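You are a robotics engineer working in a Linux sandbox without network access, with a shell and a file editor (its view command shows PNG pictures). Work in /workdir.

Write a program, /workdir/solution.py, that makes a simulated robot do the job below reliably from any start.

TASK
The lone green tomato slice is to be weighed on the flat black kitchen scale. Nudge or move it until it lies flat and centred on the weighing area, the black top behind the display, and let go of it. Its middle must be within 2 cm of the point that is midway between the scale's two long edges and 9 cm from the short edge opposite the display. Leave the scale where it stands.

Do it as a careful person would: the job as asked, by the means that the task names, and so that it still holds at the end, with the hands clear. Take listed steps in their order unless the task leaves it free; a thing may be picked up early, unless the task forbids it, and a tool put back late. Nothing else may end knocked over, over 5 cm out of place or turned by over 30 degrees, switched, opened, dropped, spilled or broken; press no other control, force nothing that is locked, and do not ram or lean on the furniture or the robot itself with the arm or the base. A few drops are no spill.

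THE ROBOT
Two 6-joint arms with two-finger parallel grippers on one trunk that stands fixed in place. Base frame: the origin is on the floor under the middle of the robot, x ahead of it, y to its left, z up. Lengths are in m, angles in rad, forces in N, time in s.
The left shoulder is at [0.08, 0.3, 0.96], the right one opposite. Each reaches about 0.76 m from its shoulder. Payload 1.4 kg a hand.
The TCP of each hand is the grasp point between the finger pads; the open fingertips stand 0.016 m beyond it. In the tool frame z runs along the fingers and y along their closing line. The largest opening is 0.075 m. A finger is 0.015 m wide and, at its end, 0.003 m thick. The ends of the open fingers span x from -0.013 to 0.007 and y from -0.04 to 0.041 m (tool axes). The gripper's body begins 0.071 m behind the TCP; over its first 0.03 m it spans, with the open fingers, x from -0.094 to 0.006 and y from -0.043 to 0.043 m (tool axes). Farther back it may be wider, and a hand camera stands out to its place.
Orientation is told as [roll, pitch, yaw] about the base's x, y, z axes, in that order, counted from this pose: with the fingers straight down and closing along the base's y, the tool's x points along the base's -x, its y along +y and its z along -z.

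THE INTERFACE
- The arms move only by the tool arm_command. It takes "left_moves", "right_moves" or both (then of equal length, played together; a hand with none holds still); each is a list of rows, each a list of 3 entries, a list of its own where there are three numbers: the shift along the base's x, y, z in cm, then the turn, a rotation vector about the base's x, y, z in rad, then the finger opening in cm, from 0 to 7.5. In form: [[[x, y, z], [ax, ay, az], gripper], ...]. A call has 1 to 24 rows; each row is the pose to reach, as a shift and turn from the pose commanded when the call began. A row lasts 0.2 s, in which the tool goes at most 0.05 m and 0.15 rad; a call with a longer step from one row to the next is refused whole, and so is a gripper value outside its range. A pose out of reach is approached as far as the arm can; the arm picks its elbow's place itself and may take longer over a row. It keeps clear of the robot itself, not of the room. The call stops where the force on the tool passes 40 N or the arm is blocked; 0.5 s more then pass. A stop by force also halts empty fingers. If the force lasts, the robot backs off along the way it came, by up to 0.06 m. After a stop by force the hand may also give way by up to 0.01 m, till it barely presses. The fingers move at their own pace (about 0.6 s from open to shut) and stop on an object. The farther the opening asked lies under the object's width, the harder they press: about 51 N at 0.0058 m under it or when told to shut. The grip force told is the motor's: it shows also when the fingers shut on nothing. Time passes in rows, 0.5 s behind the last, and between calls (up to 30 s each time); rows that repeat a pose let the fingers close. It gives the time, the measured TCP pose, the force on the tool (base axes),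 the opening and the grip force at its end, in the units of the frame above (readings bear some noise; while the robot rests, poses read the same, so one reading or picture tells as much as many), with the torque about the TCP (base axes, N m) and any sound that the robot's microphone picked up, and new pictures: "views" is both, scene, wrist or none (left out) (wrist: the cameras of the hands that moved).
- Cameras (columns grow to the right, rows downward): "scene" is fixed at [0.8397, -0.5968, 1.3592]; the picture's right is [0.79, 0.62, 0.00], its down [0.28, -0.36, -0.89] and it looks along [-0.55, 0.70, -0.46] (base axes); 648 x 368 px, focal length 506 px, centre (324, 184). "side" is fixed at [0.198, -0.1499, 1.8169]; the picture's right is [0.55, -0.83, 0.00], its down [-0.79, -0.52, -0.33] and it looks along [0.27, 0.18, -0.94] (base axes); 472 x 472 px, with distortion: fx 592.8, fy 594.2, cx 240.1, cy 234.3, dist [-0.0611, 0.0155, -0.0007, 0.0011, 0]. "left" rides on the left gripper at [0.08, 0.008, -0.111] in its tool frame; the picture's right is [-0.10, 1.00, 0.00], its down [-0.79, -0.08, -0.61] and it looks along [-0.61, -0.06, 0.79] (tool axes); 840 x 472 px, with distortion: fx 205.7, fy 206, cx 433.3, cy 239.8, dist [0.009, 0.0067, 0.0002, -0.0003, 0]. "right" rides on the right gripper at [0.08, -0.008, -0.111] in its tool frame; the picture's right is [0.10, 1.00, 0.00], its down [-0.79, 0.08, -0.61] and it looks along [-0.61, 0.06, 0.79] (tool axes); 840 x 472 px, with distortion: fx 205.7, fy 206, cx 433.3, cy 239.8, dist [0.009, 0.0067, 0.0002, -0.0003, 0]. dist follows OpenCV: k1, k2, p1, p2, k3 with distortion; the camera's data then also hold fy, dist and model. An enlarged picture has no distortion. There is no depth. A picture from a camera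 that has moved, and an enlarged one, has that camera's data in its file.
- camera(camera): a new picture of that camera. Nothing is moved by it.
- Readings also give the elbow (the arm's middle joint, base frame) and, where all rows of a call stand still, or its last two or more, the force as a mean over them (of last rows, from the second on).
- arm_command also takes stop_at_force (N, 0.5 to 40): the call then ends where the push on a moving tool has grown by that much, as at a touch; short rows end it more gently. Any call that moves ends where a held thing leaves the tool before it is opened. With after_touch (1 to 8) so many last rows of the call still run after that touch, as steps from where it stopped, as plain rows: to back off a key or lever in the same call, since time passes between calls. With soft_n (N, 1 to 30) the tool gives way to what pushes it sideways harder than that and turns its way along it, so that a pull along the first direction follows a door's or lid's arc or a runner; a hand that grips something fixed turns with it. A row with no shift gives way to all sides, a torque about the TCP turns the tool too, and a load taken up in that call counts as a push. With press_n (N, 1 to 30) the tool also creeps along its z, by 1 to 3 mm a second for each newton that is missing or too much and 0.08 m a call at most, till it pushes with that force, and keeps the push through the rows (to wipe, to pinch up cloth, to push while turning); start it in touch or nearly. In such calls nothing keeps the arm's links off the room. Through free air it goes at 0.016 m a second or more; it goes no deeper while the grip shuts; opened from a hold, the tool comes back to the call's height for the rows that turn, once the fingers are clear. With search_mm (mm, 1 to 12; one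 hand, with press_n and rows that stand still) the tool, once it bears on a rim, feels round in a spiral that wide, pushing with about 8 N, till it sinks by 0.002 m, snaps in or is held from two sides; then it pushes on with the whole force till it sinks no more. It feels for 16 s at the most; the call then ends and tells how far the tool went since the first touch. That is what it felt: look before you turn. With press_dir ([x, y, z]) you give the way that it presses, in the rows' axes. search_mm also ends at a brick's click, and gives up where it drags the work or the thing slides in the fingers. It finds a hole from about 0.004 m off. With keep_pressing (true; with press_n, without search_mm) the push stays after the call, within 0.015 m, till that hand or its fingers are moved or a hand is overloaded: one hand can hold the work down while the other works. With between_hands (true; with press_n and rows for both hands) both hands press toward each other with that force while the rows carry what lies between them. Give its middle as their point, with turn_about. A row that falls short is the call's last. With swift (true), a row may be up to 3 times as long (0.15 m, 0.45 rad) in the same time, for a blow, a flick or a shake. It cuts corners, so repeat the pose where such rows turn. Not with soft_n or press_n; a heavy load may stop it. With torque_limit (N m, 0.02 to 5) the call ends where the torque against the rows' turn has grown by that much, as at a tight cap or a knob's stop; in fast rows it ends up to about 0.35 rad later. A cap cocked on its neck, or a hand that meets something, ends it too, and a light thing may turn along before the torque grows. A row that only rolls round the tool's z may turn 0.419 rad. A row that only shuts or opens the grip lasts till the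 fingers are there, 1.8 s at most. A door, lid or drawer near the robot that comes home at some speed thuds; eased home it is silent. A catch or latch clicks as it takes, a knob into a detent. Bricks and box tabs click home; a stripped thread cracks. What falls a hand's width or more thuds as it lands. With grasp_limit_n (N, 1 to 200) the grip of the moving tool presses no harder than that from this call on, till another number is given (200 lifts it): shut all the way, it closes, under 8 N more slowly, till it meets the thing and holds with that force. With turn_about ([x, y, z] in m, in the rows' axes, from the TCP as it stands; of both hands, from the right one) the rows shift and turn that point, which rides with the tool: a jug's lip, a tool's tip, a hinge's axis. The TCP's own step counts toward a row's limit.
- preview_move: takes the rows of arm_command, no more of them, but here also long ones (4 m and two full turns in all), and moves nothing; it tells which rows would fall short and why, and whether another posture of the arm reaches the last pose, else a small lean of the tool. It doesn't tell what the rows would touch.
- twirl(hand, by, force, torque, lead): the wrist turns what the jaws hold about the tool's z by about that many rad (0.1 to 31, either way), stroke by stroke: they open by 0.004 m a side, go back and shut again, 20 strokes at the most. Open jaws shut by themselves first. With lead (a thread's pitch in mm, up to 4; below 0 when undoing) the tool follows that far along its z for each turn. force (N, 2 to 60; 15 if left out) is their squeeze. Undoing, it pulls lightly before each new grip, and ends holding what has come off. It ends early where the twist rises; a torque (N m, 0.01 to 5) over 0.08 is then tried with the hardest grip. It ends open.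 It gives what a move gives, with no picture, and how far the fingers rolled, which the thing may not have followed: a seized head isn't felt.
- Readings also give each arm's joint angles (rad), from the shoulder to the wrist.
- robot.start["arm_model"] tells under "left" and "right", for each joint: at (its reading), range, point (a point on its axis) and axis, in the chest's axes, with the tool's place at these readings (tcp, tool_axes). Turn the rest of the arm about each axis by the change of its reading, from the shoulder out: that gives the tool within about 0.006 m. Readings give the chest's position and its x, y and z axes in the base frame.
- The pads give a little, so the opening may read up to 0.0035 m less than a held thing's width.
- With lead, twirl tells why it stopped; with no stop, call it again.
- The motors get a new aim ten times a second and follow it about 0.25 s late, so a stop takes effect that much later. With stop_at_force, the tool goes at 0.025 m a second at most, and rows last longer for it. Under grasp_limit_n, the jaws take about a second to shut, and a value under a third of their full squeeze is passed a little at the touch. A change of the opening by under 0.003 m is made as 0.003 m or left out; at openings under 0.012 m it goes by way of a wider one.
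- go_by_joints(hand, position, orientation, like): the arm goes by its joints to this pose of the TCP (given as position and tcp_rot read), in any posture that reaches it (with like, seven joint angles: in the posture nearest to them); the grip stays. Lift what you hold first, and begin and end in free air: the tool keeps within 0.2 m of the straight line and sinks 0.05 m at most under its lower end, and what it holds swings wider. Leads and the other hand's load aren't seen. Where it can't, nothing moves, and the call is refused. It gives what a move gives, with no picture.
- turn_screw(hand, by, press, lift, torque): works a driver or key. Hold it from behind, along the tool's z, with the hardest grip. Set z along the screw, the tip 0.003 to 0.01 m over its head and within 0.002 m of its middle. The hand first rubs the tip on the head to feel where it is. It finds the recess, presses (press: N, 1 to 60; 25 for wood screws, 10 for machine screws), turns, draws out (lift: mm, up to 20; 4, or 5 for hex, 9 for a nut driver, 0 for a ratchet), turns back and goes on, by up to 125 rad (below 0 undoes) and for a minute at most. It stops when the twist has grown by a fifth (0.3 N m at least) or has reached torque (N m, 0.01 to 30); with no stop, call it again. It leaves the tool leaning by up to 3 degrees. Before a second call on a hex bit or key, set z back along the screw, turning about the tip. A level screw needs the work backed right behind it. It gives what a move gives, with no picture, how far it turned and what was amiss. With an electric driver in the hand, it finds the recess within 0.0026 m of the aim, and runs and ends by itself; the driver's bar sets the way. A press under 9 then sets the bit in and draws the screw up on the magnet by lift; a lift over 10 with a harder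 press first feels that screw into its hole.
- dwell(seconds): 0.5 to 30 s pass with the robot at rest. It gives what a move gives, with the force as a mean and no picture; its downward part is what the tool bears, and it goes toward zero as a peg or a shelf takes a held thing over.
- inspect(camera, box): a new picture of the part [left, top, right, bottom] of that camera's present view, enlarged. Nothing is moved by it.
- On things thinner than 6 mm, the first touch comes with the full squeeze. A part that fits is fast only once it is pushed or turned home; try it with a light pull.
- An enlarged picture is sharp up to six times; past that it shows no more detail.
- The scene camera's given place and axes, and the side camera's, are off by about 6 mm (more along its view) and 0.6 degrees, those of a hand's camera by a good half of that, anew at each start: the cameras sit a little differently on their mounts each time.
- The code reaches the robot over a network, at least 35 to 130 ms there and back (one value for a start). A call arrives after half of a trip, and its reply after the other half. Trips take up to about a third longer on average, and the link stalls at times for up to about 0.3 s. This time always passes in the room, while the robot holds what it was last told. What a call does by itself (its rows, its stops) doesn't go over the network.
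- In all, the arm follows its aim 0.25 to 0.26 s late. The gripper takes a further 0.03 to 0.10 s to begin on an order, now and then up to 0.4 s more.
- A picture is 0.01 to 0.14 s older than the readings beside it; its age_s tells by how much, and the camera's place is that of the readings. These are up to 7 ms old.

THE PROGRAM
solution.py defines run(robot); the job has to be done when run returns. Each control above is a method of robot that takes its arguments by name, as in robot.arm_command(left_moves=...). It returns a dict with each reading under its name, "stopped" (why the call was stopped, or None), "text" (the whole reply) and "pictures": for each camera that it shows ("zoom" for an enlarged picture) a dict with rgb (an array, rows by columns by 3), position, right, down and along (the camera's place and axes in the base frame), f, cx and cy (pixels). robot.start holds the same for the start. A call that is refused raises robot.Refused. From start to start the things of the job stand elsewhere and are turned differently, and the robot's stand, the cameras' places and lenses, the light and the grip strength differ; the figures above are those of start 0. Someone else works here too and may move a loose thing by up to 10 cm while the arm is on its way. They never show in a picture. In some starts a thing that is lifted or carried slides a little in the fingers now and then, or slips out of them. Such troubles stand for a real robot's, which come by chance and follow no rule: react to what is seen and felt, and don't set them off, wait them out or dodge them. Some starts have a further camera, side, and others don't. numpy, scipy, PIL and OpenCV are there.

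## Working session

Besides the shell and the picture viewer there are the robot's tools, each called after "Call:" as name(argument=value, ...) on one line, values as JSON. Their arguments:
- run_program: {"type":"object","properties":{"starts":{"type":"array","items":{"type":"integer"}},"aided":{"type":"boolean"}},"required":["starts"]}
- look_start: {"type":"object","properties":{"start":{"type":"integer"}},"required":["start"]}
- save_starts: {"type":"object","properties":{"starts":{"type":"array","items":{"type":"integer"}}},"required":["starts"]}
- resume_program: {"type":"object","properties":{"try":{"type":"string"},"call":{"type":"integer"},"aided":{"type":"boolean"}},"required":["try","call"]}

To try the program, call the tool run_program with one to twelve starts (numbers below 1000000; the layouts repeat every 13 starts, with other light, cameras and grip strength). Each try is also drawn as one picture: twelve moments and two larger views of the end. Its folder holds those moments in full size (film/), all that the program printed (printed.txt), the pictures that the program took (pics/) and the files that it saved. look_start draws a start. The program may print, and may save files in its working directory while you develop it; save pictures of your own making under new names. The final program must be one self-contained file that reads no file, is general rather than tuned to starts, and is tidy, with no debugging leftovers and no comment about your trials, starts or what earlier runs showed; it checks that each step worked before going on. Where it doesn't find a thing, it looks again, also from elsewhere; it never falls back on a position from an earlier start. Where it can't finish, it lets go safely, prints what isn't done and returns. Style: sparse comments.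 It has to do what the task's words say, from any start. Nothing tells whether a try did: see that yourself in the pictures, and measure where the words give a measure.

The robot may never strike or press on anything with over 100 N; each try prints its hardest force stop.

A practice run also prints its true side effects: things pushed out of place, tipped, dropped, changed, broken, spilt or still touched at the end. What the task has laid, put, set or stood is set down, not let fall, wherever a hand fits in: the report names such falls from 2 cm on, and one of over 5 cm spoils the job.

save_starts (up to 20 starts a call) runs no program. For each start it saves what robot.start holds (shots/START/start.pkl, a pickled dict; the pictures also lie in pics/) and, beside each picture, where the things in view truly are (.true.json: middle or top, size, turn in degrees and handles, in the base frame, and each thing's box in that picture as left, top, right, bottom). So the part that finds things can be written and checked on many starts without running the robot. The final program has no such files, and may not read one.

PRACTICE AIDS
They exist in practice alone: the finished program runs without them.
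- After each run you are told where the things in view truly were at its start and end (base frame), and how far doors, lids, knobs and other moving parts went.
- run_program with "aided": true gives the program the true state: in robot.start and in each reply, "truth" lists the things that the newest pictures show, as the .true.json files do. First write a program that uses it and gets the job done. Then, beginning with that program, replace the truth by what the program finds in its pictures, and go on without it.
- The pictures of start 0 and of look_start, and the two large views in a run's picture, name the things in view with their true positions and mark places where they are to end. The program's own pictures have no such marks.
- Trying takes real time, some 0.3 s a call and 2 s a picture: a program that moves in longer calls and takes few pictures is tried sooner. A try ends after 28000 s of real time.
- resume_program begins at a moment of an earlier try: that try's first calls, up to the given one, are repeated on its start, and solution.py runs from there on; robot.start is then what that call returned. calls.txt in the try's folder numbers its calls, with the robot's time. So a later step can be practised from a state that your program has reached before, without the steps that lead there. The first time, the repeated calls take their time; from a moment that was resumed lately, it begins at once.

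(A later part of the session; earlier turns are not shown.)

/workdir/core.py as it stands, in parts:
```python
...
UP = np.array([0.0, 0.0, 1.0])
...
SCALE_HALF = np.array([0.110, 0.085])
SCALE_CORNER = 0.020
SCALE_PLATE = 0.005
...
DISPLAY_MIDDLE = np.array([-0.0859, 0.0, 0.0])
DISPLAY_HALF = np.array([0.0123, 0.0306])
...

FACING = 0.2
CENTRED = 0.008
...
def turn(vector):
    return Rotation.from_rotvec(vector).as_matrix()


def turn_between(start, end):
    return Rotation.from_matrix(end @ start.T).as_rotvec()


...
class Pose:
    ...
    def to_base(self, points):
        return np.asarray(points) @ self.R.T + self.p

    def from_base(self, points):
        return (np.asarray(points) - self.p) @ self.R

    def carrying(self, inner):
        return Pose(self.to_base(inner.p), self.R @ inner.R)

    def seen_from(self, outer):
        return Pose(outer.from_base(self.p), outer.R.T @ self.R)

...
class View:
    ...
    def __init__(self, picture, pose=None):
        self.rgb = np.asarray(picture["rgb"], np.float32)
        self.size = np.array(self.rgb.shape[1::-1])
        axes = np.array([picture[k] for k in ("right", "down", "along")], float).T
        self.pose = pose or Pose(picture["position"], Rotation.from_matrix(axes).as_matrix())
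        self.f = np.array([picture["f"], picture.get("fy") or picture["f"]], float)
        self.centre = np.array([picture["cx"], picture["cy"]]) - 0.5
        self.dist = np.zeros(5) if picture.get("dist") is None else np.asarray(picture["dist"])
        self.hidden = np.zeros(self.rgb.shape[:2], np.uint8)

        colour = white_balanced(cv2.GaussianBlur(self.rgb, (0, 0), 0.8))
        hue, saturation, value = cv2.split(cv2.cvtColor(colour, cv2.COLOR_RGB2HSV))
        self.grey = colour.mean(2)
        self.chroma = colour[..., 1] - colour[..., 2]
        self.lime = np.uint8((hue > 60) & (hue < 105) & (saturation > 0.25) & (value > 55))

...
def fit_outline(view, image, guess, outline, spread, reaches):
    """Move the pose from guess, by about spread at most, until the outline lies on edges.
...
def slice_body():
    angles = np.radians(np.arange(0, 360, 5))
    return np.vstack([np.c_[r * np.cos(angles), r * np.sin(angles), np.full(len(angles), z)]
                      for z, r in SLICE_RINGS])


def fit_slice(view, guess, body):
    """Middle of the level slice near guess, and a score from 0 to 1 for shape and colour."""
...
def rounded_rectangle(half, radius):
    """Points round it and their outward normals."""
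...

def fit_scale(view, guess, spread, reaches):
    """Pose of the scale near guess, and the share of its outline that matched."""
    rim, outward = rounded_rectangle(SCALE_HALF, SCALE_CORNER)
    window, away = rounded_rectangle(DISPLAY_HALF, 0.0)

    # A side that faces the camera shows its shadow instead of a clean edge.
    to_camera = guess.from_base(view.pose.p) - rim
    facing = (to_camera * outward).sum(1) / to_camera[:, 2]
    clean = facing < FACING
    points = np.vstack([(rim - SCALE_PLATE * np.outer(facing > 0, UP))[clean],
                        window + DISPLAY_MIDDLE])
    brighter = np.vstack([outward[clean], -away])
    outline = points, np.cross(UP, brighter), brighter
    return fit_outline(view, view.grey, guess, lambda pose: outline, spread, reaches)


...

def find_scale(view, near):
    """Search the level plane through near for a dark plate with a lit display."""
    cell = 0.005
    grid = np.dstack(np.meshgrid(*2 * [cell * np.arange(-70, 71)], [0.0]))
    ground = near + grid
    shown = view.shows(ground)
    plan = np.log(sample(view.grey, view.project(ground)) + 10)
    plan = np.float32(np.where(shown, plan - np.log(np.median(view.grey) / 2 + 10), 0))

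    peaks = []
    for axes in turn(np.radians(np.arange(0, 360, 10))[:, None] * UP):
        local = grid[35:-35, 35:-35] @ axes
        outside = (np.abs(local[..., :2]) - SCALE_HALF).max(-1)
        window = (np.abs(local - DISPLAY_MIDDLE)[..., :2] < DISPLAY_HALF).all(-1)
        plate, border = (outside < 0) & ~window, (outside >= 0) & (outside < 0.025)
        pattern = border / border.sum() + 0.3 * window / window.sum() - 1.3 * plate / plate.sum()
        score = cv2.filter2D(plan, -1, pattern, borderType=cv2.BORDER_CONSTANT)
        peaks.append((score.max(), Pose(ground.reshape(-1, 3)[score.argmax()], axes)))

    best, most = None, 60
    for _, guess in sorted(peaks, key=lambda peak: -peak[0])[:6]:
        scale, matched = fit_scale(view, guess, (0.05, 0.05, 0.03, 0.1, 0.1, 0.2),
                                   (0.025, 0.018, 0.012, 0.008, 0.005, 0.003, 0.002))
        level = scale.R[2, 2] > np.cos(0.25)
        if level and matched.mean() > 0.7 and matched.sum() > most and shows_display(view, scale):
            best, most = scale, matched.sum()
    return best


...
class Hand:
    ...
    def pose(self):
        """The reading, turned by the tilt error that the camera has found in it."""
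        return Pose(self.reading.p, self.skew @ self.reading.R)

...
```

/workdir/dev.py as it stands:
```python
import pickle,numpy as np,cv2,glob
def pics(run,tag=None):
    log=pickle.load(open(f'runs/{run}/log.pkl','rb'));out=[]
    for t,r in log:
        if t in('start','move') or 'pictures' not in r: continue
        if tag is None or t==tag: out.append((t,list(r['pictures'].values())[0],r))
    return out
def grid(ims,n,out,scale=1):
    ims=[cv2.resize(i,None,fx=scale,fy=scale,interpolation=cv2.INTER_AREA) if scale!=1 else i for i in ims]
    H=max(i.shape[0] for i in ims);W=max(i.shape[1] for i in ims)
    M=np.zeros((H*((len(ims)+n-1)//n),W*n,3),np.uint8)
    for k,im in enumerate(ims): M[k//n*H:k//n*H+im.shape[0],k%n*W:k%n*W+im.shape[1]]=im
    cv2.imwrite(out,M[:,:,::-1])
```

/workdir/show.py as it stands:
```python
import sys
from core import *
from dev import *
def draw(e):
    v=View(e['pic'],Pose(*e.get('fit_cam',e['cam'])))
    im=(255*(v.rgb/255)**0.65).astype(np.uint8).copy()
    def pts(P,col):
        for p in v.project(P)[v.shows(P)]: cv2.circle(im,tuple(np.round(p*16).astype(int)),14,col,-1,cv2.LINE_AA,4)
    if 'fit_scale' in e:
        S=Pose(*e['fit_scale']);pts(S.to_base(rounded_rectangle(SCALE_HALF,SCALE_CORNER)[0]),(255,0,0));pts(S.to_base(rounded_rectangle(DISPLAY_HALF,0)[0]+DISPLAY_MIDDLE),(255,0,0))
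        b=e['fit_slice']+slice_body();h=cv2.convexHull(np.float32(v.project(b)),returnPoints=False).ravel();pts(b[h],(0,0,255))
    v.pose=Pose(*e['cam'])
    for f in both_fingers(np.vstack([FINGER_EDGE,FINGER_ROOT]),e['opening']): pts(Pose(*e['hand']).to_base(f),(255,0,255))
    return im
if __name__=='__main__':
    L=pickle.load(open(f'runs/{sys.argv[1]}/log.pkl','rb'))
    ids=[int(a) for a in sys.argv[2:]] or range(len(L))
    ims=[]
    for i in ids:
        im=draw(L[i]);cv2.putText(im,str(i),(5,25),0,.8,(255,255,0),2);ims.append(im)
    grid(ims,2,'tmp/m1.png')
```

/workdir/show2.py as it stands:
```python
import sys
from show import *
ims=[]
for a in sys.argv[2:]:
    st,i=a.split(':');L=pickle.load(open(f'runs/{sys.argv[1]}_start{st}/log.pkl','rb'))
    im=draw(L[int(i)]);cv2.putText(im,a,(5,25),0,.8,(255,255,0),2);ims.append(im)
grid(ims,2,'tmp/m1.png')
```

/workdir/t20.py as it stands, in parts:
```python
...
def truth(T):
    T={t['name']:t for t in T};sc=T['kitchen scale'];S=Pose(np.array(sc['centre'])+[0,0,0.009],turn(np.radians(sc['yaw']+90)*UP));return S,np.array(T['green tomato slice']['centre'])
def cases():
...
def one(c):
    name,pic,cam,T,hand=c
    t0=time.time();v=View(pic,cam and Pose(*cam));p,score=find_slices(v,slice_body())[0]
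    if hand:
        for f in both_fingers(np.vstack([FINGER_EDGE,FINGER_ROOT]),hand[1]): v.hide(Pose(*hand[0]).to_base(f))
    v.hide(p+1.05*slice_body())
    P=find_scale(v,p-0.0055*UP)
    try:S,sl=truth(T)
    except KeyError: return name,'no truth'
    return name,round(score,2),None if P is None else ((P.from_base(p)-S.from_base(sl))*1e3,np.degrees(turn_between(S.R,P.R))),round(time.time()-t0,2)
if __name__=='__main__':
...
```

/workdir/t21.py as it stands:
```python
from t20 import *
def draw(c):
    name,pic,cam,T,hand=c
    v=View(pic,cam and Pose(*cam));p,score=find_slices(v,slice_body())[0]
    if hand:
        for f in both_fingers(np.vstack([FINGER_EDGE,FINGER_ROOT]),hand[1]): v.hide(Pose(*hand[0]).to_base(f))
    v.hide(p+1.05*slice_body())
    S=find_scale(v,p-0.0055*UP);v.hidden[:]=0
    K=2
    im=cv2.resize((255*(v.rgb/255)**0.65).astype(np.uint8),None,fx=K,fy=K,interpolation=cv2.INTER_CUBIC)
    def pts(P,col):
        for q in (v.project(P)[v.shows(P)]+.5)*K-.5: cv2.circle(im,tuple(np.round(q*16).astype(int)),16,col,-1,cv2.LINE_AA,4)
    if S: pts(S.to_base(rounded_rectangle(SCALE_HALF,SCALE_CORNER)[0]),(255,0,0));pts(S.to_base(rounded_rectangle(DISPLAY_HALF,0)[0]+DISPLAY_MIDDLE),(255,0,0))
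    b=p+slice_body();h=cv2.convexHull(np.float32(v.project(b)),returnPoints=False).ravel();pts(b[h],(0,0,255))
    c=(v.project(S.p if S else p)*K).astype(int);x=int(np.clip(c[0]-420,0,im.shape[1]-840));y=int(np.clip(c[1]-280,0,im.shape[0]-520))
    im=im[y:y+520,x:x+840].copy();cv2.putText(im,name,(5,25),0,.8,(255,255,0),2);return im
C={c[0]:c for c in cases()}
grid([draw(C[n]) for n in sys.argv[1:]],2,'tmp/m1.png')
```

View /workdir/tmp/m1.png

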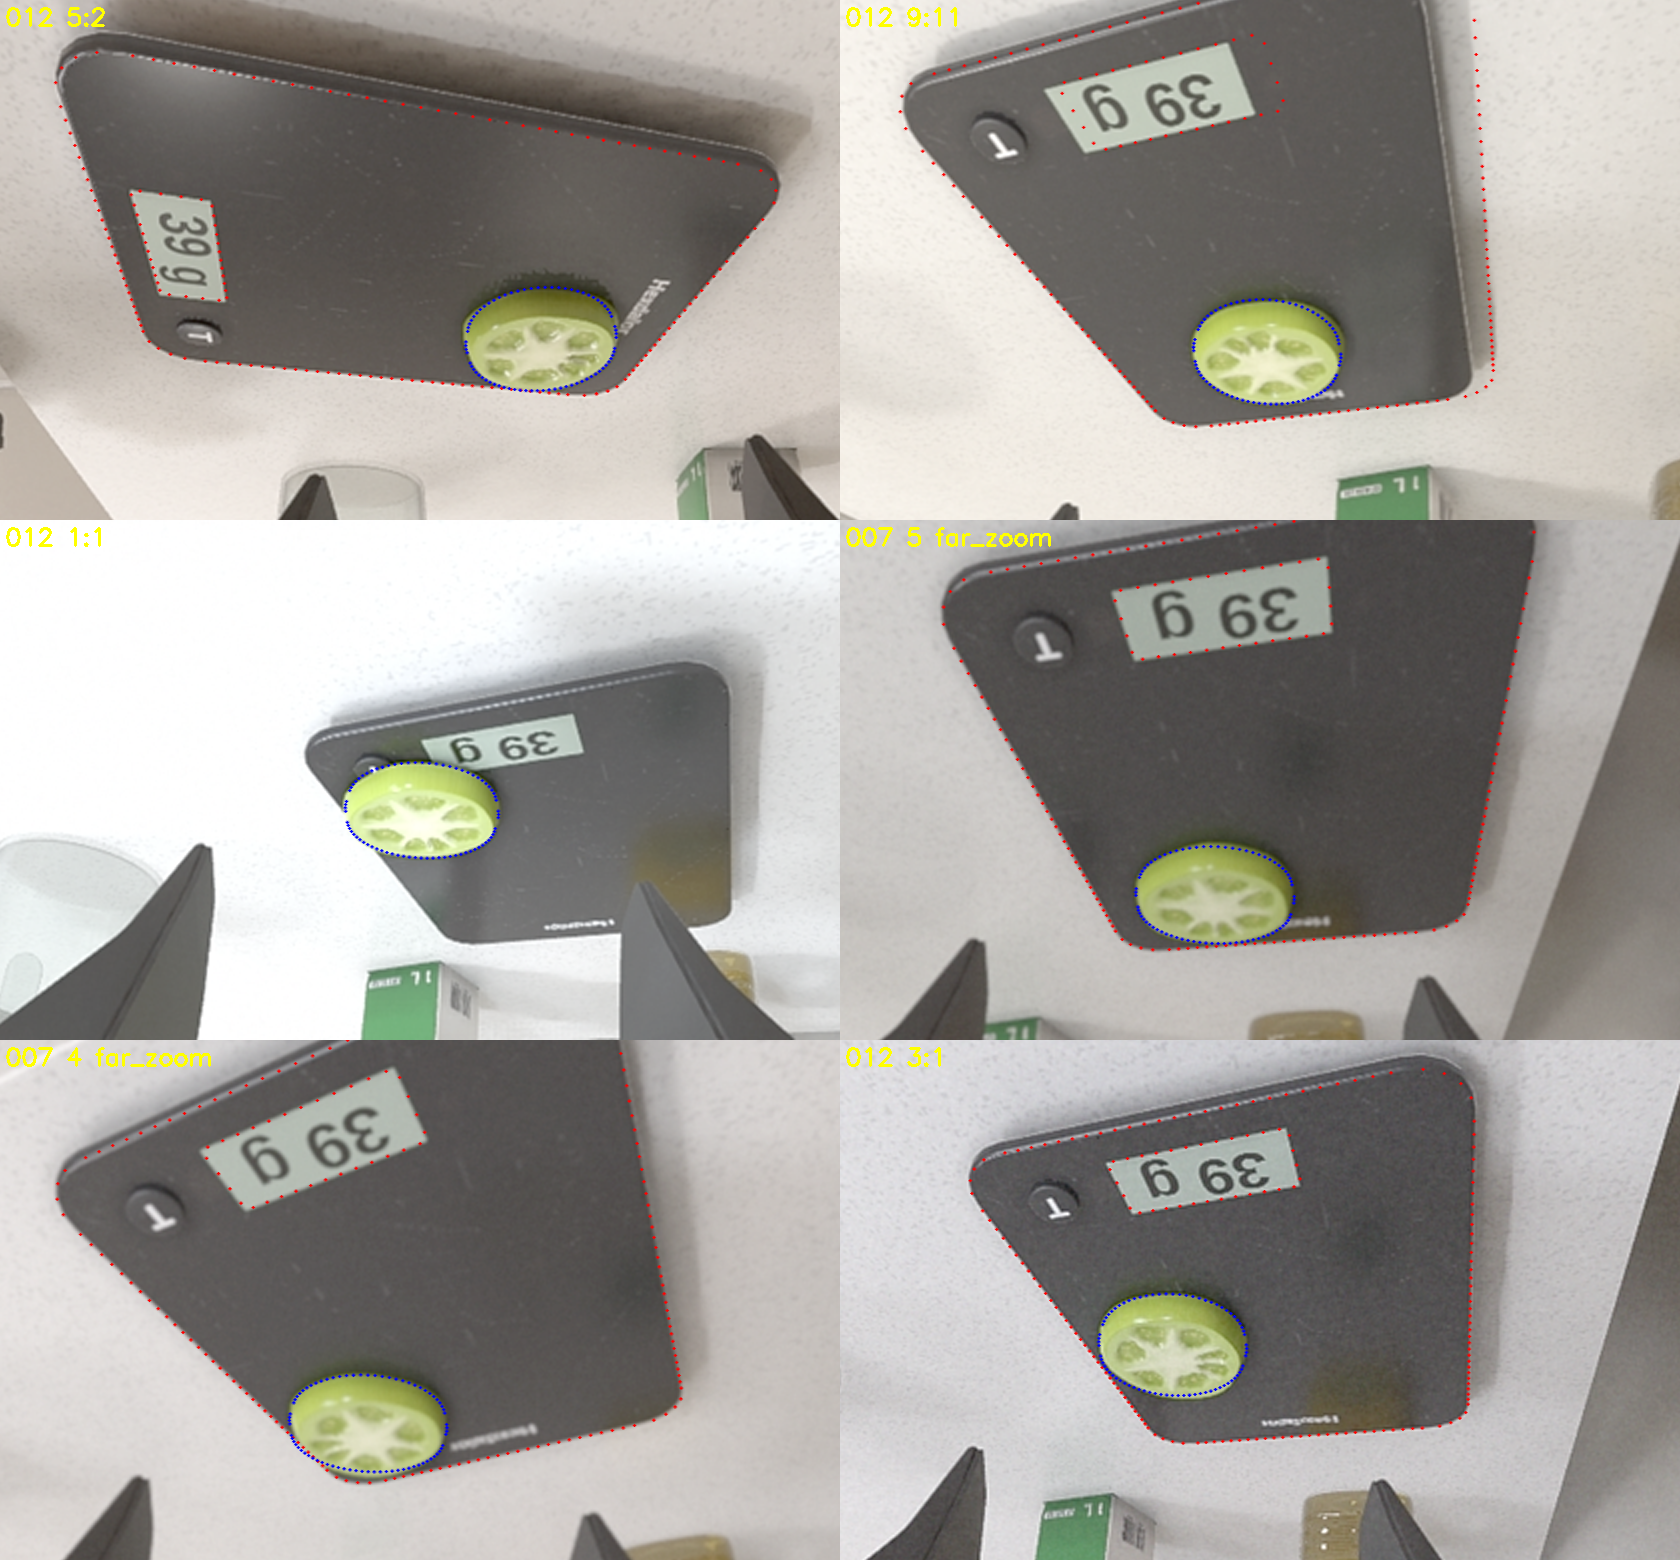

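```bash
cd /workdir && python - <<'E'
s=open('core.py').read()
a=s.index('def fit_scale(');b=s.index('def find_scale(')
s=s[:a]+'''def fit_scale(view, guess, spread, reaches, with_rim=True):
    rim, outward = rounded_rectangle(SCALE_HALF, SCALE_CORNER)
    window, away = rounded_rectangle(DISPLAY_HALF, 0.0)

    # A side that faces the camera shows its shadow instead of a clean edge.
    to_camera = guess.from_base(view.pose.p) - rim
    facing = (to_camera * outward).sum(1) / to_camera[:, 2]
    clean = (facing < FACING) & with_rim
    points = np.vstack([(rim - SCALE_PLATE * np.outer(facing > 0, UP))[clean],
                        window + DISPLAY_MIDDLE])
    brighter = np.vstack([outward[clean], -away])
    outline = points, np.cross(UP, brighter), brighter
    return fit_outline(view, view.shade, guess, lambda pose: outline, spread, reaches)


def shows_display(view, scale):
    _, matched = fit_scale(view, scale, [1e-4] * 6, [0.002], with_rim=False)
    return matched.mean() > 0.8


'''+s[b:]
s=s.replace("        self.grey = colour.mean(2)\n","        self.grey = colour.mean(2)\n        self.shade = 80 * np.log(self.grey + 10)\n")
s=s.replace("best, most = None, 60","best, most = None, 40")
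open('core.py','w').write(s)
s=open('t20.py').read()
s=s.replace("    try:S,sl","""    if P is not None:
        C=Pose(v.pose.p,turn(np.cross(P.R[:,2],UP))@v.pose.R);P0=P;P=C.carrying(P.seen_from(v.pose));p=C.to_base(v.pose.from_base(p));v.pose=C;v.hidden[:]=0
        p,score=fit_slice(v,p,slice_body())
    try:S,sl""").replace("np.degrees(turn_between(S.R,P.R))","np.degrees(turn_between(S.R,P0.R))")
open('t20.py','w').write(s)
E
python t20.py 0.2 > tmp/a.txt; python t20.py 0.0 > tmp/b.txt; paste <(sed 's/array//g' tmp/a.txt | cut -c1-70 | awk '{printf "%-70s\n",$0}') <(sed 's/array//g' tmp/b.txt| cut -c10-)
```

```text
007 0 far 1.0 (([-1.4,  2. ,  2.2]), ([ 1.3, -1. ,  0.6])) 0.38       	 1.0 (([-1.1,  1.6,  2. ]), ([ 1.2, -1. ,  0.6])) 0.49
007 0 far_zoom 0.93 (([0.4, 1.8, 0.7]), ([ 1.4, -1. ,  0.6])) 0.43    	_zoom 0.93 (([0.7, 1.4, 0.4]), ([ 1.3, -1. ,  0.5])) 0.57
007 1 far 1.0 (([ 2.3, -2.6, -0.9]), ([ 2. , -2.1,  0. ])) 0.34       	 1.0 (([ 2.3, -2.6, -0.9]), ([ 2. , -2.1,  0. ])) 0.48
007 1 far_zoom 0.91 (([ 0.6, -1.5, -0.2]), ([ 1.9, -2.2,  0. ])) 0.37 	_zoom 0.91 (([ 0.6, -1.5, -0.2]), ([ 1.9, -2.2,  0. ])) 0.37
007 3 far 1.0 (([ 1.2, -1.8,  0.3]), ([ 1.4,  1.6, -1.6])) 0.37       	 1.0 (([ 1.1, -1.8,  0.3]), ([ 1.4,  1.6, -1.6])) 0.18
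007 3 far_zoom 0.89 (([ 3. , -2.1, -1.5]), ([ 1.4,  1.5, -1.6])) 0.38 	_zoom 0.89 (([ 3. , -2.2, -1.6]), ([ 1.4,  1.5, -1.6])) 0.16
007 4 far 0.91 (([-5.1,  0.9,  5.2]), ([-2.2, -4.6,  3.9])) 0.34      	 0.91 (([-5. ,  0.8,  5.1]), ([-2.2, -4.6,  3.9])) 0.19
007 4 far_zoom 0.89 (([-4.1,  1.2,  3.9]), ([-2.1, -4.4,  3.9])) 0.37 	_zoom 0.89 (([-3.8,  1.1,  3.7]), ([-2.1, -4.4,  3.9])) 0.16
007 5 far 1.0 (([-6.4, -0.9,  7.1]), ([ 1.8, -3.4,  2.3])) 0.35       	 1.0 (([-6.6, -0.7,  7.3]), ([ 1.8, -3.4,  2.3])) 0.51
007 5 far_zoom 1.0 (([-5.5, -0.6,  5.4]), ([ 1.7, -3.8,  2.3])) 0.41  	_zoom 1.0 (([-5.4, -0.6,  5.3]), ([ 1.7, -3.9,  2.3])) 0.58
007 6 far 1.0 (([-3.5,  1.6,  3.1]), ([ 1.8,  3. , -3.8])) 0.34       	 1.0 (([-3.2,  1.6,  2.9]), ([ 1.8,  3. , -3.8])) 0.46
007 6 far_zoom 1.0 (([-1.6,  1.8,  2.6]), ([ 1.4,  2.4, -3.9])) 0.3   	_zoom 1.0 (([-1.5,  1.7,  2.6]), ([ 1.3,  2.3, -3.9])) 0.36
007 7 far 1.0 None 0.38                                               	 1.0 None 0.5
007 7 far_zoom 0.95 (([-4.4,  2.6,  3.8]), ([-3.5,  1.5, -0.3])) 0.26 	_zoom 0.95 (([-4.4,  2.6,  3.8]), ([-3.5,  1.5, -0.3])) 0.56
007 9 far 1.0 (([-1.5,  1.4,  3.3]), ([ 3.5,  0. , -0.8])) 0.37       	 1.0 (([-1.4,  1. ,  3.1]), ([ 3.4,  0. , -0.8])) 0.48
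007 9 far_zoom 0.91 (([ 0.9, -0.1,  0.8]), ([ 3.5, -0.3, -0.6])) 0.37 	_zoom 0.91 (([ 0.9, -0.1,  0.8]), ([ 3.5, -0.3, -0.6])) 0.35
007 10 far 1.0 (([-0.7,  0.1,  2.1]), ([ 4.7, -1.6, -1.4])) 0.36      	r 1.0 (([-0.8,  0.1,  2.2]), ([ 4.7, -1.7, -1.4])) 0.17
007 10 far_zoom 0.92 None 0.34                                        	r_zoom 0.92 None 0.16
007 11 far 0.97 None 0.5                                              	r 0.97 None 0.17
007 11 far_zoom 0.88 (([-3.3,  0.1,  2.9]), ([ 1. ,  0.8, -1. ])) 0.55	r_zoom 0.89 (([-2.9, -0.4,  2.5]), ([ 0.9,  0.8, -1. ])) 0.17
007 12 far 1.0 (([-5.6,  1.1,  4.9]), ([ 1.6, -2.3,  0.6])) 0.38      	r 1.0 (([-6. ,  1.1,  5.1]), ([ 1.5, -2.3,  0.6])) 0.35
007 12 far_zoom 1.0 (([-4.9,  1.3,  3.6]), ([ 1.5, -2.1,  0.5])) 0.37 	r_zoom 1.0 (([-5. ,  1.3,  3.7]), ([ 1.5, -2.1,  0.5])) 0.36
012 0:1 0.96 (([0.3, 1.9, 0.7]), ([ 1.5, -0.9,  0.6])) 0.53           	.97 (([0.6, 1.5, 0.6]), ([ 1.4, -0.9,  0.5])) 0.34
012 0:7 0.91 (([ 2. ,  1. , -0.1]), ([-0.3,  0.1,  0.4])) 0.51        	.91 (([ 2.5,  0.6, -0.4]), ([-0.4,  0.1,  0.3])) 0.36
012 0:13 0.92 (([1. , 1. , 0.1]), ([-0.3,  0. ,  0.4])) 0.38          	0.92 (([ 1.4,  0.5, -0.2]), ([-0.4,  0. ,  0.3])) 0.38
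012 1:1 0.88 (([ 0.8, -1.5, -0.3]), ([ 2. , -2.2, -0. ])) 0.38        	.87 (([ 0.9, -1.5, -0.3]), ([ 2. , -2.2, -0. ])) 0.36
012 1:6 0.96 (([ 3.7, -3.8, -2.9]), ([-0.2,  0.1, -0.4])) 0.55        	.97 (([ 3.7, -3.8, -2.9]), ([-0.2,  0.1, -0.4])) 0.39
012 1:11 1.0 (([ 4.4, -3.3, -3.4]), ([-0.1,  0.2, -0.2])) 0.51        	1.0 (([ 4.4, -3.3, -3.3]), ([-0.1,  0.2, -0.2])) 0.41
012 3:1 0.87 (([ 2.6, -1.9, -1.3]), ([ 1.5,  1.5, -1.6])) 0.36        	.86 (([ 2.6, -1.9, -1.3]), ([ 1.5,  1.4, -1.6])) 0.35
012 3:12 0.89 (([ 2.2, -1.7, -1. ]), ([-0.1,  0.5, -1.8])) 0.36       	0.89 (([ 2.2, -1.7, -1. ]), ([-0.1,  0.4, -1.9])) 0.35
012 3:22 0.88 (([ 3.2, -2.2, -1.7]), ([-0.2,  0.3, -1.9])) 0.18       	0.88 (([ 2.9, -2.1, -1.5]), ([-0.2,  0.3, -1.9])) 0.35
012 4:1 0.92 (([-4.6,  1.3,  4.2]), ([-2. , -4.3,  3.9])) 0.16        	.92 (([-4.5,  1.3,  4.2]), ([-2. , -4.3,  3.9])) 0.38
012 4:9 0.86 (([-3.2,  0.7,  3.1]), ([-0.3,  0.2,  3.3])) 0.18        	.86 (([-3.2,  0.7,  3.1]), ([-0.3,  0.2,  3.3])) 0.38
012 5:1 0.95 (([ 0.8, -0.5,  0.8]), ([ 3.5, -0.4, -2.7])) 0.16        	.95 (([ 0.7, -0.3,  0.9]), ([ 3.5, -0.4, -2.7])) 0.36
012 5:2 0.99 (([ 0.8, -1.1,  0.5]), ([ 3.6,  2.6, -2.6])) 0.17        	.0 (([ 0.8, -1. ,  0.6]), ([ 3.6,  2.6, -2.6])) 0.38
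012 5:3 0.91 (([0.7, 0.4, 1.3]), ([ 3.3,  3. , -2.6])) 0.32           	.91 (([0.7, 0.4, 1.3]), ([ 3.3,  3.1, -2.6])) 0.41
012 6:1 0.92 (([1.8, 2.9, 1.1]), ([-0.8,  1.1,  0.6])) 0.37           	.92 (([1.9, 2.8, 1. ]), ([-0.8,  1.1,  0.7])) 0.39
012 6:5 0.76 (([2.1, 2.6, 0.8]), ([1. , 1.5, 0.8])) 0.36              	.76 (([2. , 2.8, 0.8]), ([1. , 1.6, 0.7])) 0.39
012 6:9 0.79 (([2.1, 1.4, 0.6]), ([0.8, 1.4, 0.6])) 0.38              	.79 (([2. , 1.9, 0.7]), ([0.8, 1.4, 0.6])) 0.38
012 7:1 0.97 (([-4.4,  2.5,  3.8]), ([-3.5,  1.5, -0.4])) 0.38        	.97 (([-4.4,  2.5,  3.8]), ([-3.5,  1.5, -0.4])) 0.35
012 7:10 0.96 (([-4.3,  2.6,  3.7]), ([-0.5, -0.2, -0.2])) 0.25       	0.96 (([-4.3,  2.6,  3.7]), ([-0.5, -0.2, -0.2])) 0.37
012 7:13 1.0 (([-4.5,  2.5,  3.8]), ([-0.3,  0.1, -0.2])) 0.29        	1.0 (([-4.5,  2.5,  3.8]), ([-0.3,  0.1, -0.2])) 0.34
012 8:1 0.87 (([-3.3,  1.9,  3.6]), ([-3.2, -0.6,  3.8])) 0.36        	.87 (([-3.1,  1.8,  3.4]), ([-3.2, -0.6,  3.8])) 0.37
012 8:6 0.89 (([-3. ,  2. ,  3.5]), ([0.2, 0.7, 3.8])) 0.27           	.89 (([-2.8,  1.7,  3.2]), ([0.1, 0.7, 3.8])) 0.35
012 8:11 0.97 (([1.2, 0. , 1. ]), ([0.4, 0.5, 3.9])) 0.41             	0.96 (([ 1.5, -0.3,  0.7]), ([0.4, 0.5, 3.9])) 0.39
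012 9:1 0.86 (([ 1.6, -0.3,  0.5]), ([ 3.4, -0.5, -0.7])) 0.36        	.87 (([ 1.5, -0.3,  0.5]), ([ 3.4, -0.5, -0.7])) 0.35
012 9:11 0.91 (([0.6, 0. , 0.8]), ([-0.1,  0.4, -0.7])) 0.43          	0.91 (([ 0.6, -0.2,  0.8]), ([-0.1,  0.3, -0.5])) 0.36
012 9:15 0.97 (([-0.5,  0.6,  1.5]), ([ 0.1,  0.3, -0.7])) 0.46       	1.0 (([-0.5,  0.4,  1.5]), ([ 0.1,  0.3, -0.6])) 0.36
012 10:1 1.0 (([0.6, 0.7, 0.3]), ([-0.2,  1.5, -0.4])) 0.39           	1.0 (([0.5, 1.1, 0.3]), ([-0.2,  1.5, -0.4])) 0.38
012 10:6 0.99 (([1.1, 1.9, 0.7]), ([ 0.2,  0. , -0.2])) 0.36          	0.99 (([1.1, 1.9, 0.7]), ([ 0.2,  0. , -0.2])) 0.35
012 10:7 0.99 (([1.6, 0.6, 0.1]), ([ 3.1,  3.2, -0.3])) 0.44          	0.97 (([1.5, 1.2, 0.3]), ([ 3.2,  3.2, -0.3])) 0.36
012 11:1 0.84 (([-2.2, -0.7,  2.1]), ([ 0.8,  0.7, -1.1])) 0.4        	0.84 (([-2.2, -0.7,  2.1]), ([ 0.8,  0.7, -1.1])) 0.34
012 11:5 0.89 (([-4. ,  0.6,  3.3]), ([ 0.1, -0.1, -1.2])) 0.21       	0.89 (([-3.9,  0.7,  3.3]), ([ 0.1, -0.1, -1. ])) 0.34
012 11:9 0.8 (([-2.9, -0.5,  2.6]), ([ 0.1,  0. , -1.1])) 0.32        	0.8 (([-2.9, -0.5,  2.6]), ([ 0.1,  0. , -1.1])) 0.28
012 12:1 0.91 (([0.3, 4.8, 2.5]), ([ 3.4,  1.4, -1.9])) 0.18          	0.91 (([0.3, 4.8, 2.5]), ([ 3.4,  1.4, -1.9])) 0.17
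012 12:8 0.92 (([0.6, 5. , 2.4]), ([ 0.6,  0.5, -2.1])) 0.18          	0.92 (([0.5, 4.8, 2.4]), ([ 0.5,  0.5, -2.1])) 0.17
012 12:13 0.91 (([0.5, 5.8, 2.8]), ([ 1.2,  2.3, -2. ])) 0.17         	 0.91 (([0.4, 5.6, 2.8]), ([ 1.2,  2.4, -2.1])) 0.23
```

```bash
cd /workdir && sed -i 's/^FACING = 0.2/FACING = 0.0/' core.py && python t21.py "007 10 far_zoom" "007 7 far" "007 11 far" "012 6:5" && python - <<'E'
from t20 import *
C={c[0]:c for c in cases()}
f0=core.fit_scale
def f(view,guess,spread,reaches,with_rim=True):
    r=f0(view,guess,spread,reaches,with_rim);print('  ',with_rim,S.from_base(guess.p)*1e3,np.degrees(turn_between(S.R,guess.R)),'->',S.from_base(r[0].p)*1e3,np.degrees(turn_between(S.R,r[0].R)),r[1].sum(),len(r[1]));return r
core.fit_scale=f
for n in("007 10 far_zoom","007 7 far","007 11 far"):
    S,_=truth(C[n][3]);print(one(C[n]))
E
```

```text
   True [-38.6  24.   29.3] [ 0.  0. -5.] -> [ 9.4 14.8 18.2] [ 6.8 -3.6 -1.2] 85 129
   True [ 3.8 24.  29.3] [  0.   0. 175.] -> [21.5 14.5 18.3] [ -2.6  -7.2 178.3] 97 104
   False [21.5 14.5 18.3] [ -2.6  -7.2 178.3] -> [21.5 14.5 18.3] [ -2.6  -7.2 178.3] 0 1
   True [-38.6  16.9  29.3] [0. 0. 5.] -> [-12.4  21.4  12.5] [ -2.4 -10.2  -1.6] 71 123
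   True [ 0.3 20.5 29.3] [  -0.   -0. -175.] -> [21.3 14.5 18.3] [ -2.6  -7.3 178.3] 97 105
   False [21.3 14.5 18.3] [ -2.6  -7.3 178.3] -> [21.3 14.5 18.3] [ -2.6  -7.3 178.3] 0 1
   True [-28.   13.4  29.3] [ 0.  0. 85.] -> [-3.1 -6.7 -0.3] [ 5.6 -2.9 88.8] 39 115
   True [-28.    6.3  29.3] [ 0.  0. 95.] -> [78.1 -7.6  4.9] [ 2.4 -4.7 88.4] 62 119
('007 10 far_zoom', np.float64(0.92), None, 0.16)
   True [  5.  -15.5 -17.3] [0. 0. 5.] -> [  0.4 -17.2 -17.4] [-3.5  1.6 -0.2] 96 105
   False [  0.4 -17.2 -17.4] [-3.5  1.6 -0.2] -> [  0.4 -17.2 -17.4] [-3.5  1.6 -0.2] 23 32
   True [-26.8 -33.2 -17.3] [ 0.  0. 95.] -> [ 46.3 -51.3 -12.6] [27.2  0.  94.5] 41 105
   True [-26.8 -33.2 -17.3] [ 0.  0. 85.] -> [ 11.7 -19.4  26.6] [32.   3.5 87.3] 45 104
   True [-26.8   2.1 -17.3] [  0.   0. -85.] -> [-45.   14.3   7. ] [  6.8   8.1 -76.3] 69 105
   True [ -2.1 -15.5 -17.3] [  -0.   -0. -175.] -> [  1.7 -19.6 -19. ] [  -2.3   -4.5 -179.5] 73 94
   False [  1.7 -19.6 -19. ] [  -2.3   -4.5 -179.5] -> [  1.7 -19.6 -19. ] [  -2.3   -4.5 -179.5] 0 21
   True [  1.5 -19.1 -17.3] [ 0.  0. -5.] -> [  0.7 -17.3 -17.5] [-3.5  1.6 -0.2] 95 104
   False [  0.7 -17.3 -17.5] [-3.5  1.6 -0.2] -> [  0.7 -17.3 -17.5] [-3.5  1.6 -0.2] 23 32
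('007 7 far', np.float64(1.0), None, 0.16)
   True [ 4.8 -1.9 -6.2] [ 0.  0. -5.] -> [ 6.6 -3.4 -8.2] [ 0.9  0.7 -0.8] 124 132
   False [ 6.6 -3.4 -8.2] [ 0.9  0.7 -0.8] -> [ 6.6 -3.4 -8.2] [ 0.9  0.7 -0.8] 16 24
   True [ 4.8  5.2 -6.2] [0. 0. 5.] -> [ 7.3 -3.9 -8.7] [ 1.   0.6 -0.6] 88 97
   False [ 7.3 -3.9 -8.7] [ 1.   0.6 -0.6] -> [ 7.3 -3.9 -8.7] [ 1.   0.6 -0.6] 16 25
   True [ 26.  -16.   -6.2] [ 0.  0. 85.] -> [149.3 -35.7 -72.6] [ 1.5 -1.  89.6] 97 130
   False [149.3 -35.7 -72.6] [ 1.5 -1.  89.6] -> [149.3 -35.7 -72.6] [ 1.5 -1.  89.6] 0 32
   True [40.1 -1.9 -6.2] [  0.   0. 175.] -> [12.2 -3.7 -9.2] [  1.6   0.  178.7] 107 139
   False [12.2 -3.7 -9.2] [  1.6   0.  178.7] -> [12.2 -3.7 -9.2] [  1.6   0.  178.7] 0 32
   True [ 26.  -16.   -6.2] [ 0.  0. 75.] -> [152.7 -35.9 -73.5] [ 1.3 -0.3 89.2] 97 129
   False [152.7 -35.9 -73.5] [ 1.3 -0.3 89.2] -> [152.7 -35.9 -73.5] [ 1.3 -0.3 89.2] 0 32
   True [ 26.  -16.   -6.2] [ 0.  0. 95.] -> [105.8 -75.4 -74.9] [ 23.8 -22.8 111. ] 69 104
('007 11 far', np.float64(0.97), None, 0.16)
```

View /workdir/tmp/m1.png

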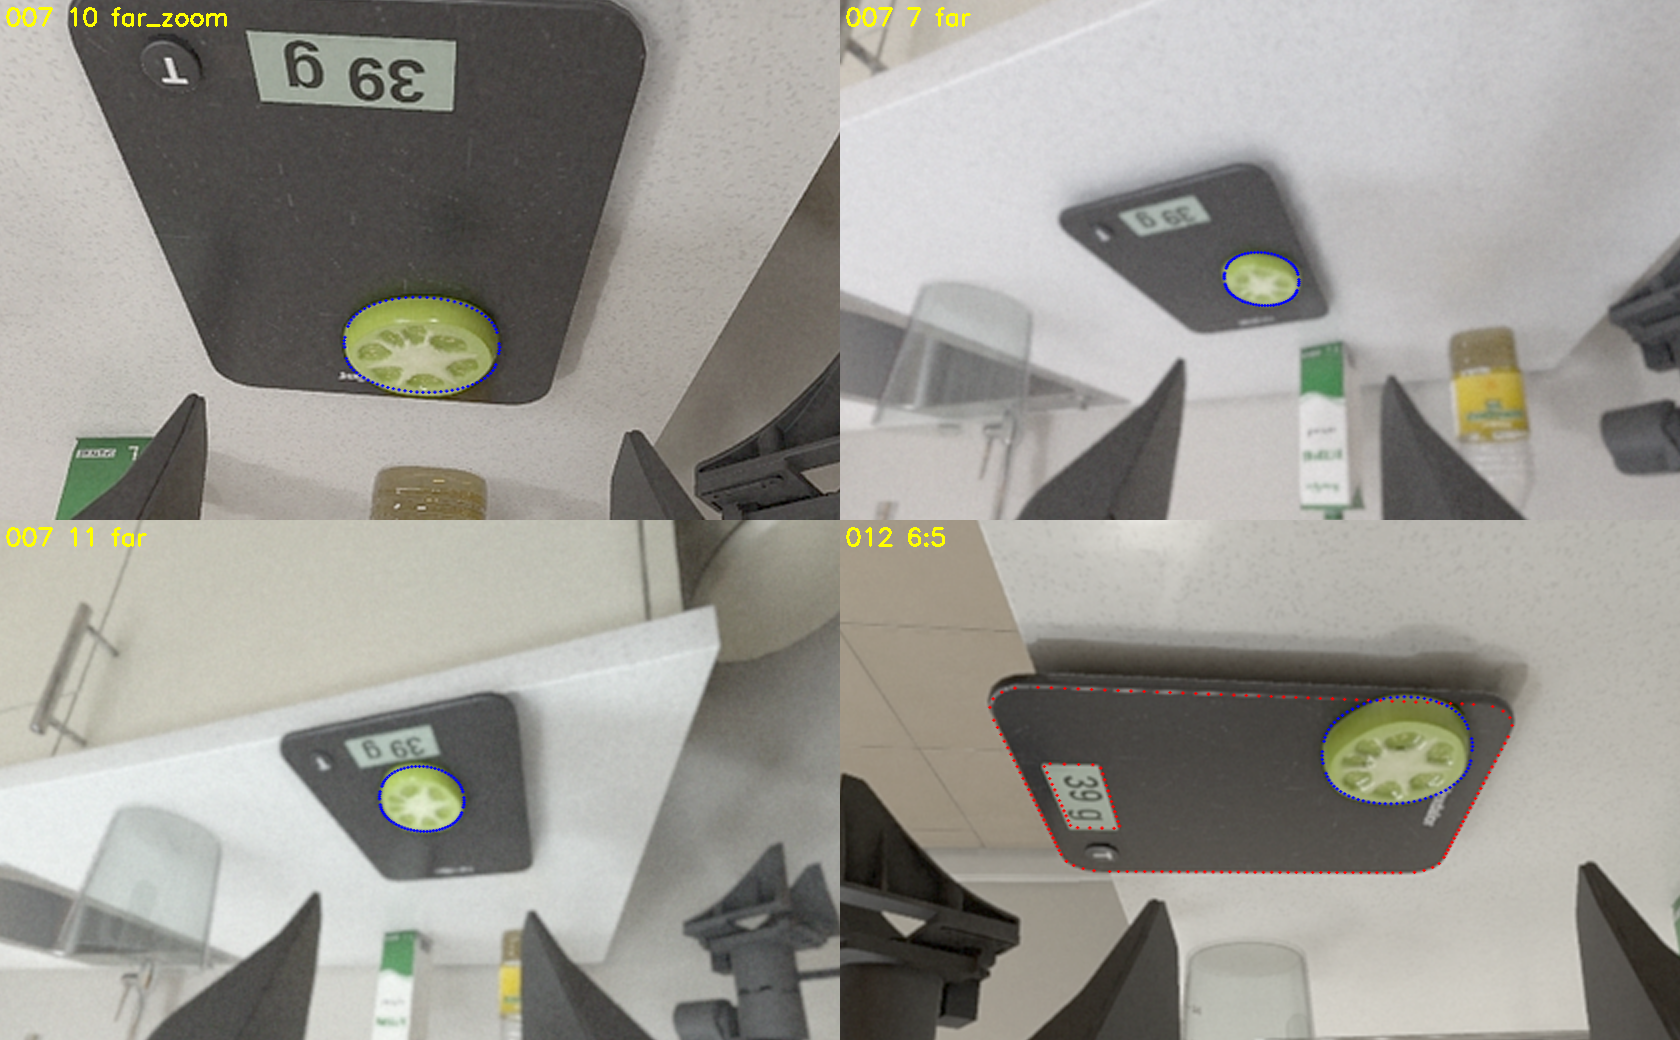

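```bash
cd /workdir && for s in 7 8 9; do echo == $s; grep "look\|grip\|Looking" runs/012_start$s/printed.txt | head -11 | cut -c1-170; done; grep -rh "out of reach" runs/*/printed.txt runs/*/calls.txt | head -3 | cut -c1-400; for s in 0 1 3 4 5 6 7 8 9 10 11 12; do echo -n "$s: "; grep " look[23] " runs/012_start$s/printed.txt | head -1| cut -c1-150; done
```

```text
== 7
 look1 grip-slice [-186.3    9.   155. ] roll 3.6 pitch 39.1 dskew [ 4.6 -1.6] slice in scale [ 9.  35.6  4.8] TRUE [ 8.5 39.6  5. ] tilt 0
 look2 grip-slice [-0.5 -3.8 60. ] roll -1.3 pitch 49.2 dskew [-1.4  0.3] slice in scale [ 7.5 40.   5.9] TRUE [ 8.5 39.6  5. ] tilt 0
 look3 grip-slice [-1.8  0.6 19.1] roll -0.4 pitch 49.8 dskew [-0.3 -0.2] slice in scale [ 8.6 39.6  5. ] TRUE [ 8.5 39.6  5. ] tilt 0
 look4 grip-slice [-27.3   3.8   4.8] roll -0.1 pitch 50.5 dskew [ 0.  -0.1] slice in scale [33.7 25.7  0.4] TRUE [ 8.5 39.6  5. ] tilt 0
 look5 grip-slice [11.3 -0.6  4.2] roll 0.0 pitch 51.1 dskew [0.1 0.1] slice in scale [25.  30.1  1.5] TRUE [ 8.5 39.6  5. ] tilt 0
 look6 grip-slice [ 5.6 -0.9  3.6] roll -0.0 pitch 51.3 dskew [0.  0.1] slice in scale [24.4 30.6  2. ] TRUE [ 8.5 39.6  5. ] tilt 0
 look7 grip-slice [-1.9 -0.5  4.5] roll -0.0 pitch 50.8 dskew [-0.  -0.1] slice in scale [27.9 28.3  1.2] TRUE [ 8.5 39.6  5. ] tilt 0
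 look8 grip-slice [-2.4 -0.4  5.3] roll -0.0 pitch 50.4 dskew [ 0. -0.] slice in scale [29.7 27.6  0.4] TRUE [ 8.5 39.6  5. ] tilt 0
 look9 grip-slice [7.2 0.5 4.4] roll 0.1 pitch 50.9 dskew [ 0. -0.] slice in scale [25.7 29.6  1.3] TRUE [ 8.5 39.6  5. ] tilt 0
Looking again: the hand doesn't settle where it should.
 look10 grip-slice [-160.6    4.2  137.5] roll 1.6 pitch 34.9 dskew [1.6 0.2] slice in scale [ 7.5 36.5  5.7] TRUE [ 8.5 39.6  5. ] tilt 0
== 8
 look1 grip-slice [-186.2  -10.6  152.8] roll 3.1 pitch 36.2 dskew [3.1 0.8] slice in scale [ -3.7 -44.1   8. ] TRUE [ -0.7 -46.    5. ] tilt 0
 look2 grip-slice [-4.  11.8 55.1] roll 0.4 pitch 42.7 dskew [0.1 0.4] slice in scale [ -0.8 -45.1   6.4] TRUE [ -0.7 -46.    5. ] tilt 0
 look3 grip-slice [-0.4  2.4 16.4] roll -0.0 pitch 43.8 dskew [ 0. -0.] slice in scale [ -0.2 -45.7   5.9] TRUE [ -0.7 -46.    5. ] tilt 0
 look4 grip-slice [-0.3  0.9 16.5] roll -0.0 pitch 43.9 dskew [ 0. -0.] slice in scale [ -0.  -45.6   5.9] TRUE [ -0.7 -46.    5. ] tilt 0
Looking again: the slice is no longer where it was.
 look6 grip-slice [-181.7  -14.4  146.2] roll -0.4 pitch 35.1 dskew [-0.2 -0.6] slice in scale [ -3.6 -44.    8.1] TRUE [ -0.7 -46.    5. ] tilt 0
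 look7 grip-slice [-3.3 11.4 61.8] roll 0.4 pitch 43.4 dskew [0.2 0.6] slice in scale [ -0.9 -45.2   6.3] TRUE [ -0.7 -46.    5. ] tilt 0
 look8 grip-slice [ 0.4  2.6 20.3] roll -0.1 pitch 44.4 dskew [0.  0.1] slice in scale [ -0.3 -45.6   6. ] TRUE [ -0.7 -46.    5. ] tilt 0
 look9 grip-slice [ 1.4  0.4 22.8] roll 0.2 pitch 44.2 dskew [-0.1 -0. ] slice in scale [ -0.5 -45.5   6. ] TRUE [ -0.7 -46.    5. ] tilt 0
 look10 grip-slice [-0.4 -0.   0.5] roll 0.0 pitch 44.5 dskew [ 0.2 -0.2] slice in scale [  0.9 -45.9   5.9] TRUE [ -0.7 -46.    5. ] tilt 0
Looking again: stopped in row 3 (right hand): the held thing left the tool; the commanded pose is now the measured one.
== 9
 look1 grip-slice [-173.6  -17.6  123.1] roll -1.1 pitch 34.9 dskew [-1.1  0. ] slice in scale [ 48.3 -13.5   1.8] TRUE [43.8 -7.1  5. ] tilt 0
 look2 grip-slice [ 1.3  0.2 66. ] roll -1.3 pitch 49.4 dskew [-1.8  0.4] slice in scale [41.1 -6.4  6.5] TRUE [43.8 -7.1  5. ] tilt 0
 look3 grip-slice [-3.2  3.7 13.3] roll -0.6 pitch 48.3 dskew [-0.5  0.5] slice in scale [41.2 -7.6  5.7] TRUE [43.8 -7.1  5. ] tilt 0
 look4 grip-slice [-2.8  0.1 13.6] roll -0.4 pitch 49.1 dskew [-0.5 -0.1] slice in scale [47.1 -6.9  5.4] TRUE [43.8 -7.1  5. ] tilt 0
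 look5 grip-slice [ 7.1 -0.7 26.8] roll 0.2 pitch 51.5 dskew [ 0.2 -0. ] slice in scale [43.8 -5.8  5.8] TRUE [43.8 -7.1  5. ] tilt 0
 look6 grip-slice [-4.9 -0.4 18.9] roll 0.1 pitch 49.6 dskew [-0.  -0.1] slice in scale [47.1 -6.9  5.3] TRUE [43.8 -7.1  5. ] tilt 0
 look7 grip-slice [ 0.  -0.9 23. ] roll -0.0 pitch 50.2 dskew [ 0. -0.] slice in scale [45.9 -6.7  5.4] TRUE [43.8 -7.1  5. ] tilt 0
 look8 grip-slice [-7.7 -4.7  2.7] roll -0.1 pitch 51.3 dskew [0.  0.1] slice in scale [59.7 -7.4  3.2] TRUE [43.8 -7.1  5. ] tilt 0
 look9 grip-slice [12.2  0.4  2.2] roll -0.1 pitch 50.5 dskew [ 0.  -0.1] slice in scale [48.3 -4.6  5.2] TRUE [43.8 -7.1  5. ] tilt 0
 look10 grip-slice [2.2 0.9 0.3] roll -0.2 pitch 50.3 dskew [-0.1  0.1] slice in scale [46.4 -4.5  5.6] TRUE [43.8 -7.1  5. ] tilt 0
Looking again: stopped in row 3 (right hand): the held thing left the tool; the commanded pose is now the measured one.
right hand out of reach, approached as far as the arm can: row 6 (row 6: joint 4 at its end (1 is at the shoulder); short by 0.009 m and 0.0 rad)
0:  look2 grip-slice [ 1.6  3.1 59. ] roll 0.5 pitch 40.0 dskew [0.1 0.3] slice in scale [30.1 31.1  5.2] TRUE [29.7 29.7  5. ] tilt 0
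1:  look2 grip-slice [ 4.6  1.5 58.9] roll 0.2 pitch 37.8 dskew [-0.2  0.4] slice in scale [-55.6 -45.5   6.8] TRUE [-55.9 -44.5   7. ] tilt 3
3:  look2 grip-slice [ 3.7 -3.1 59.7] roll -0.2 pitch 34.1 dskew [-0.2  0.2] slice in scale [  6.7 -41.8   3.6] TRUE [  5.7 -41.    5. ] tilt 0
4:  look2 grip-slice [ 0.  10.7 61. ] roll 0.4 pitch 30.1 dskew [0.  0.2] slice in scale [ 49.1 -45.2   7.1] TRUE [ 52.3 -45.3   5. ] tilt 0
5:  look2 grip-slice [-186.1   -1.8  147.8] roll -0.7 pitch 34.4 dskew [-0.4  0.4] slice in scale [ 60.5 -54.8  -6.9] TRUE [ 55.2 -26.9   5. ] tilt 0
6:  look2 grip-slice [ 1.5 -0.5 42.5] roll -0.1 pitch 30.8 dskew [-0.4 -1. ] slice in scale [58.4 39.3  4.8] TRUE [55.2 50.9  5. ] tilt 0
7:  look2 grip-slice [-0.5 -3.8 60. ] roll -1.3 pitch 49.2 dskew [-1.4  0.3] slice in scale [ 7.5 40.   5.9] TRUE [ 8.5 39.6  5. ] tilt 0
8:  look2 grip-slice [-4.  11.8 55.1] roll 0.4 pitch 42.7 dskew [0.1 0.4] slice in scale [ -0.8 -45.1   6.4] TRUE [ -0.7 -46.    5. ] tilt 0
9:  look2 grip-slice [ 1.3  0.2 66. ] roll -1.3 pitch 49.4 dskew [-1.8  0.4] slice in scale [41.1 -6.4  6.5] TRUE [43.8 -7.1  5. ] tilt 0
10:  look2 grip-slice [ 7.1 -0.6 35.5] roll -0.9 pitch 33.2 dskew [-2.3 -2.5] slice in scale [54.8 18.6  5. ] TRUE [54.4 20.5  5. ] tilt 0
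11:  look2 grip-slice [ 1.8 -0.7 55.3] roll 0.2 pitch 29.5 dskew [-0.1  0. ] slice in scale [-34.6   4.9   6.6] TRUE [-32.5   5.7   5. ] tilt 0
12:  look2 grip-slice [-2.4 -5.2 40.2] roll -0.6 pitch 32.0 dskew [-0.6  0.2] slice in scale [-15.6  38.7   6.2] TRUE [-18.4  50.9   5. ] tilt 0
```

```bash
cd /workdir && python show2.py 012 7:4 7:5 8:5 9:8 9:4 8:10
```

```text
(no output)
```

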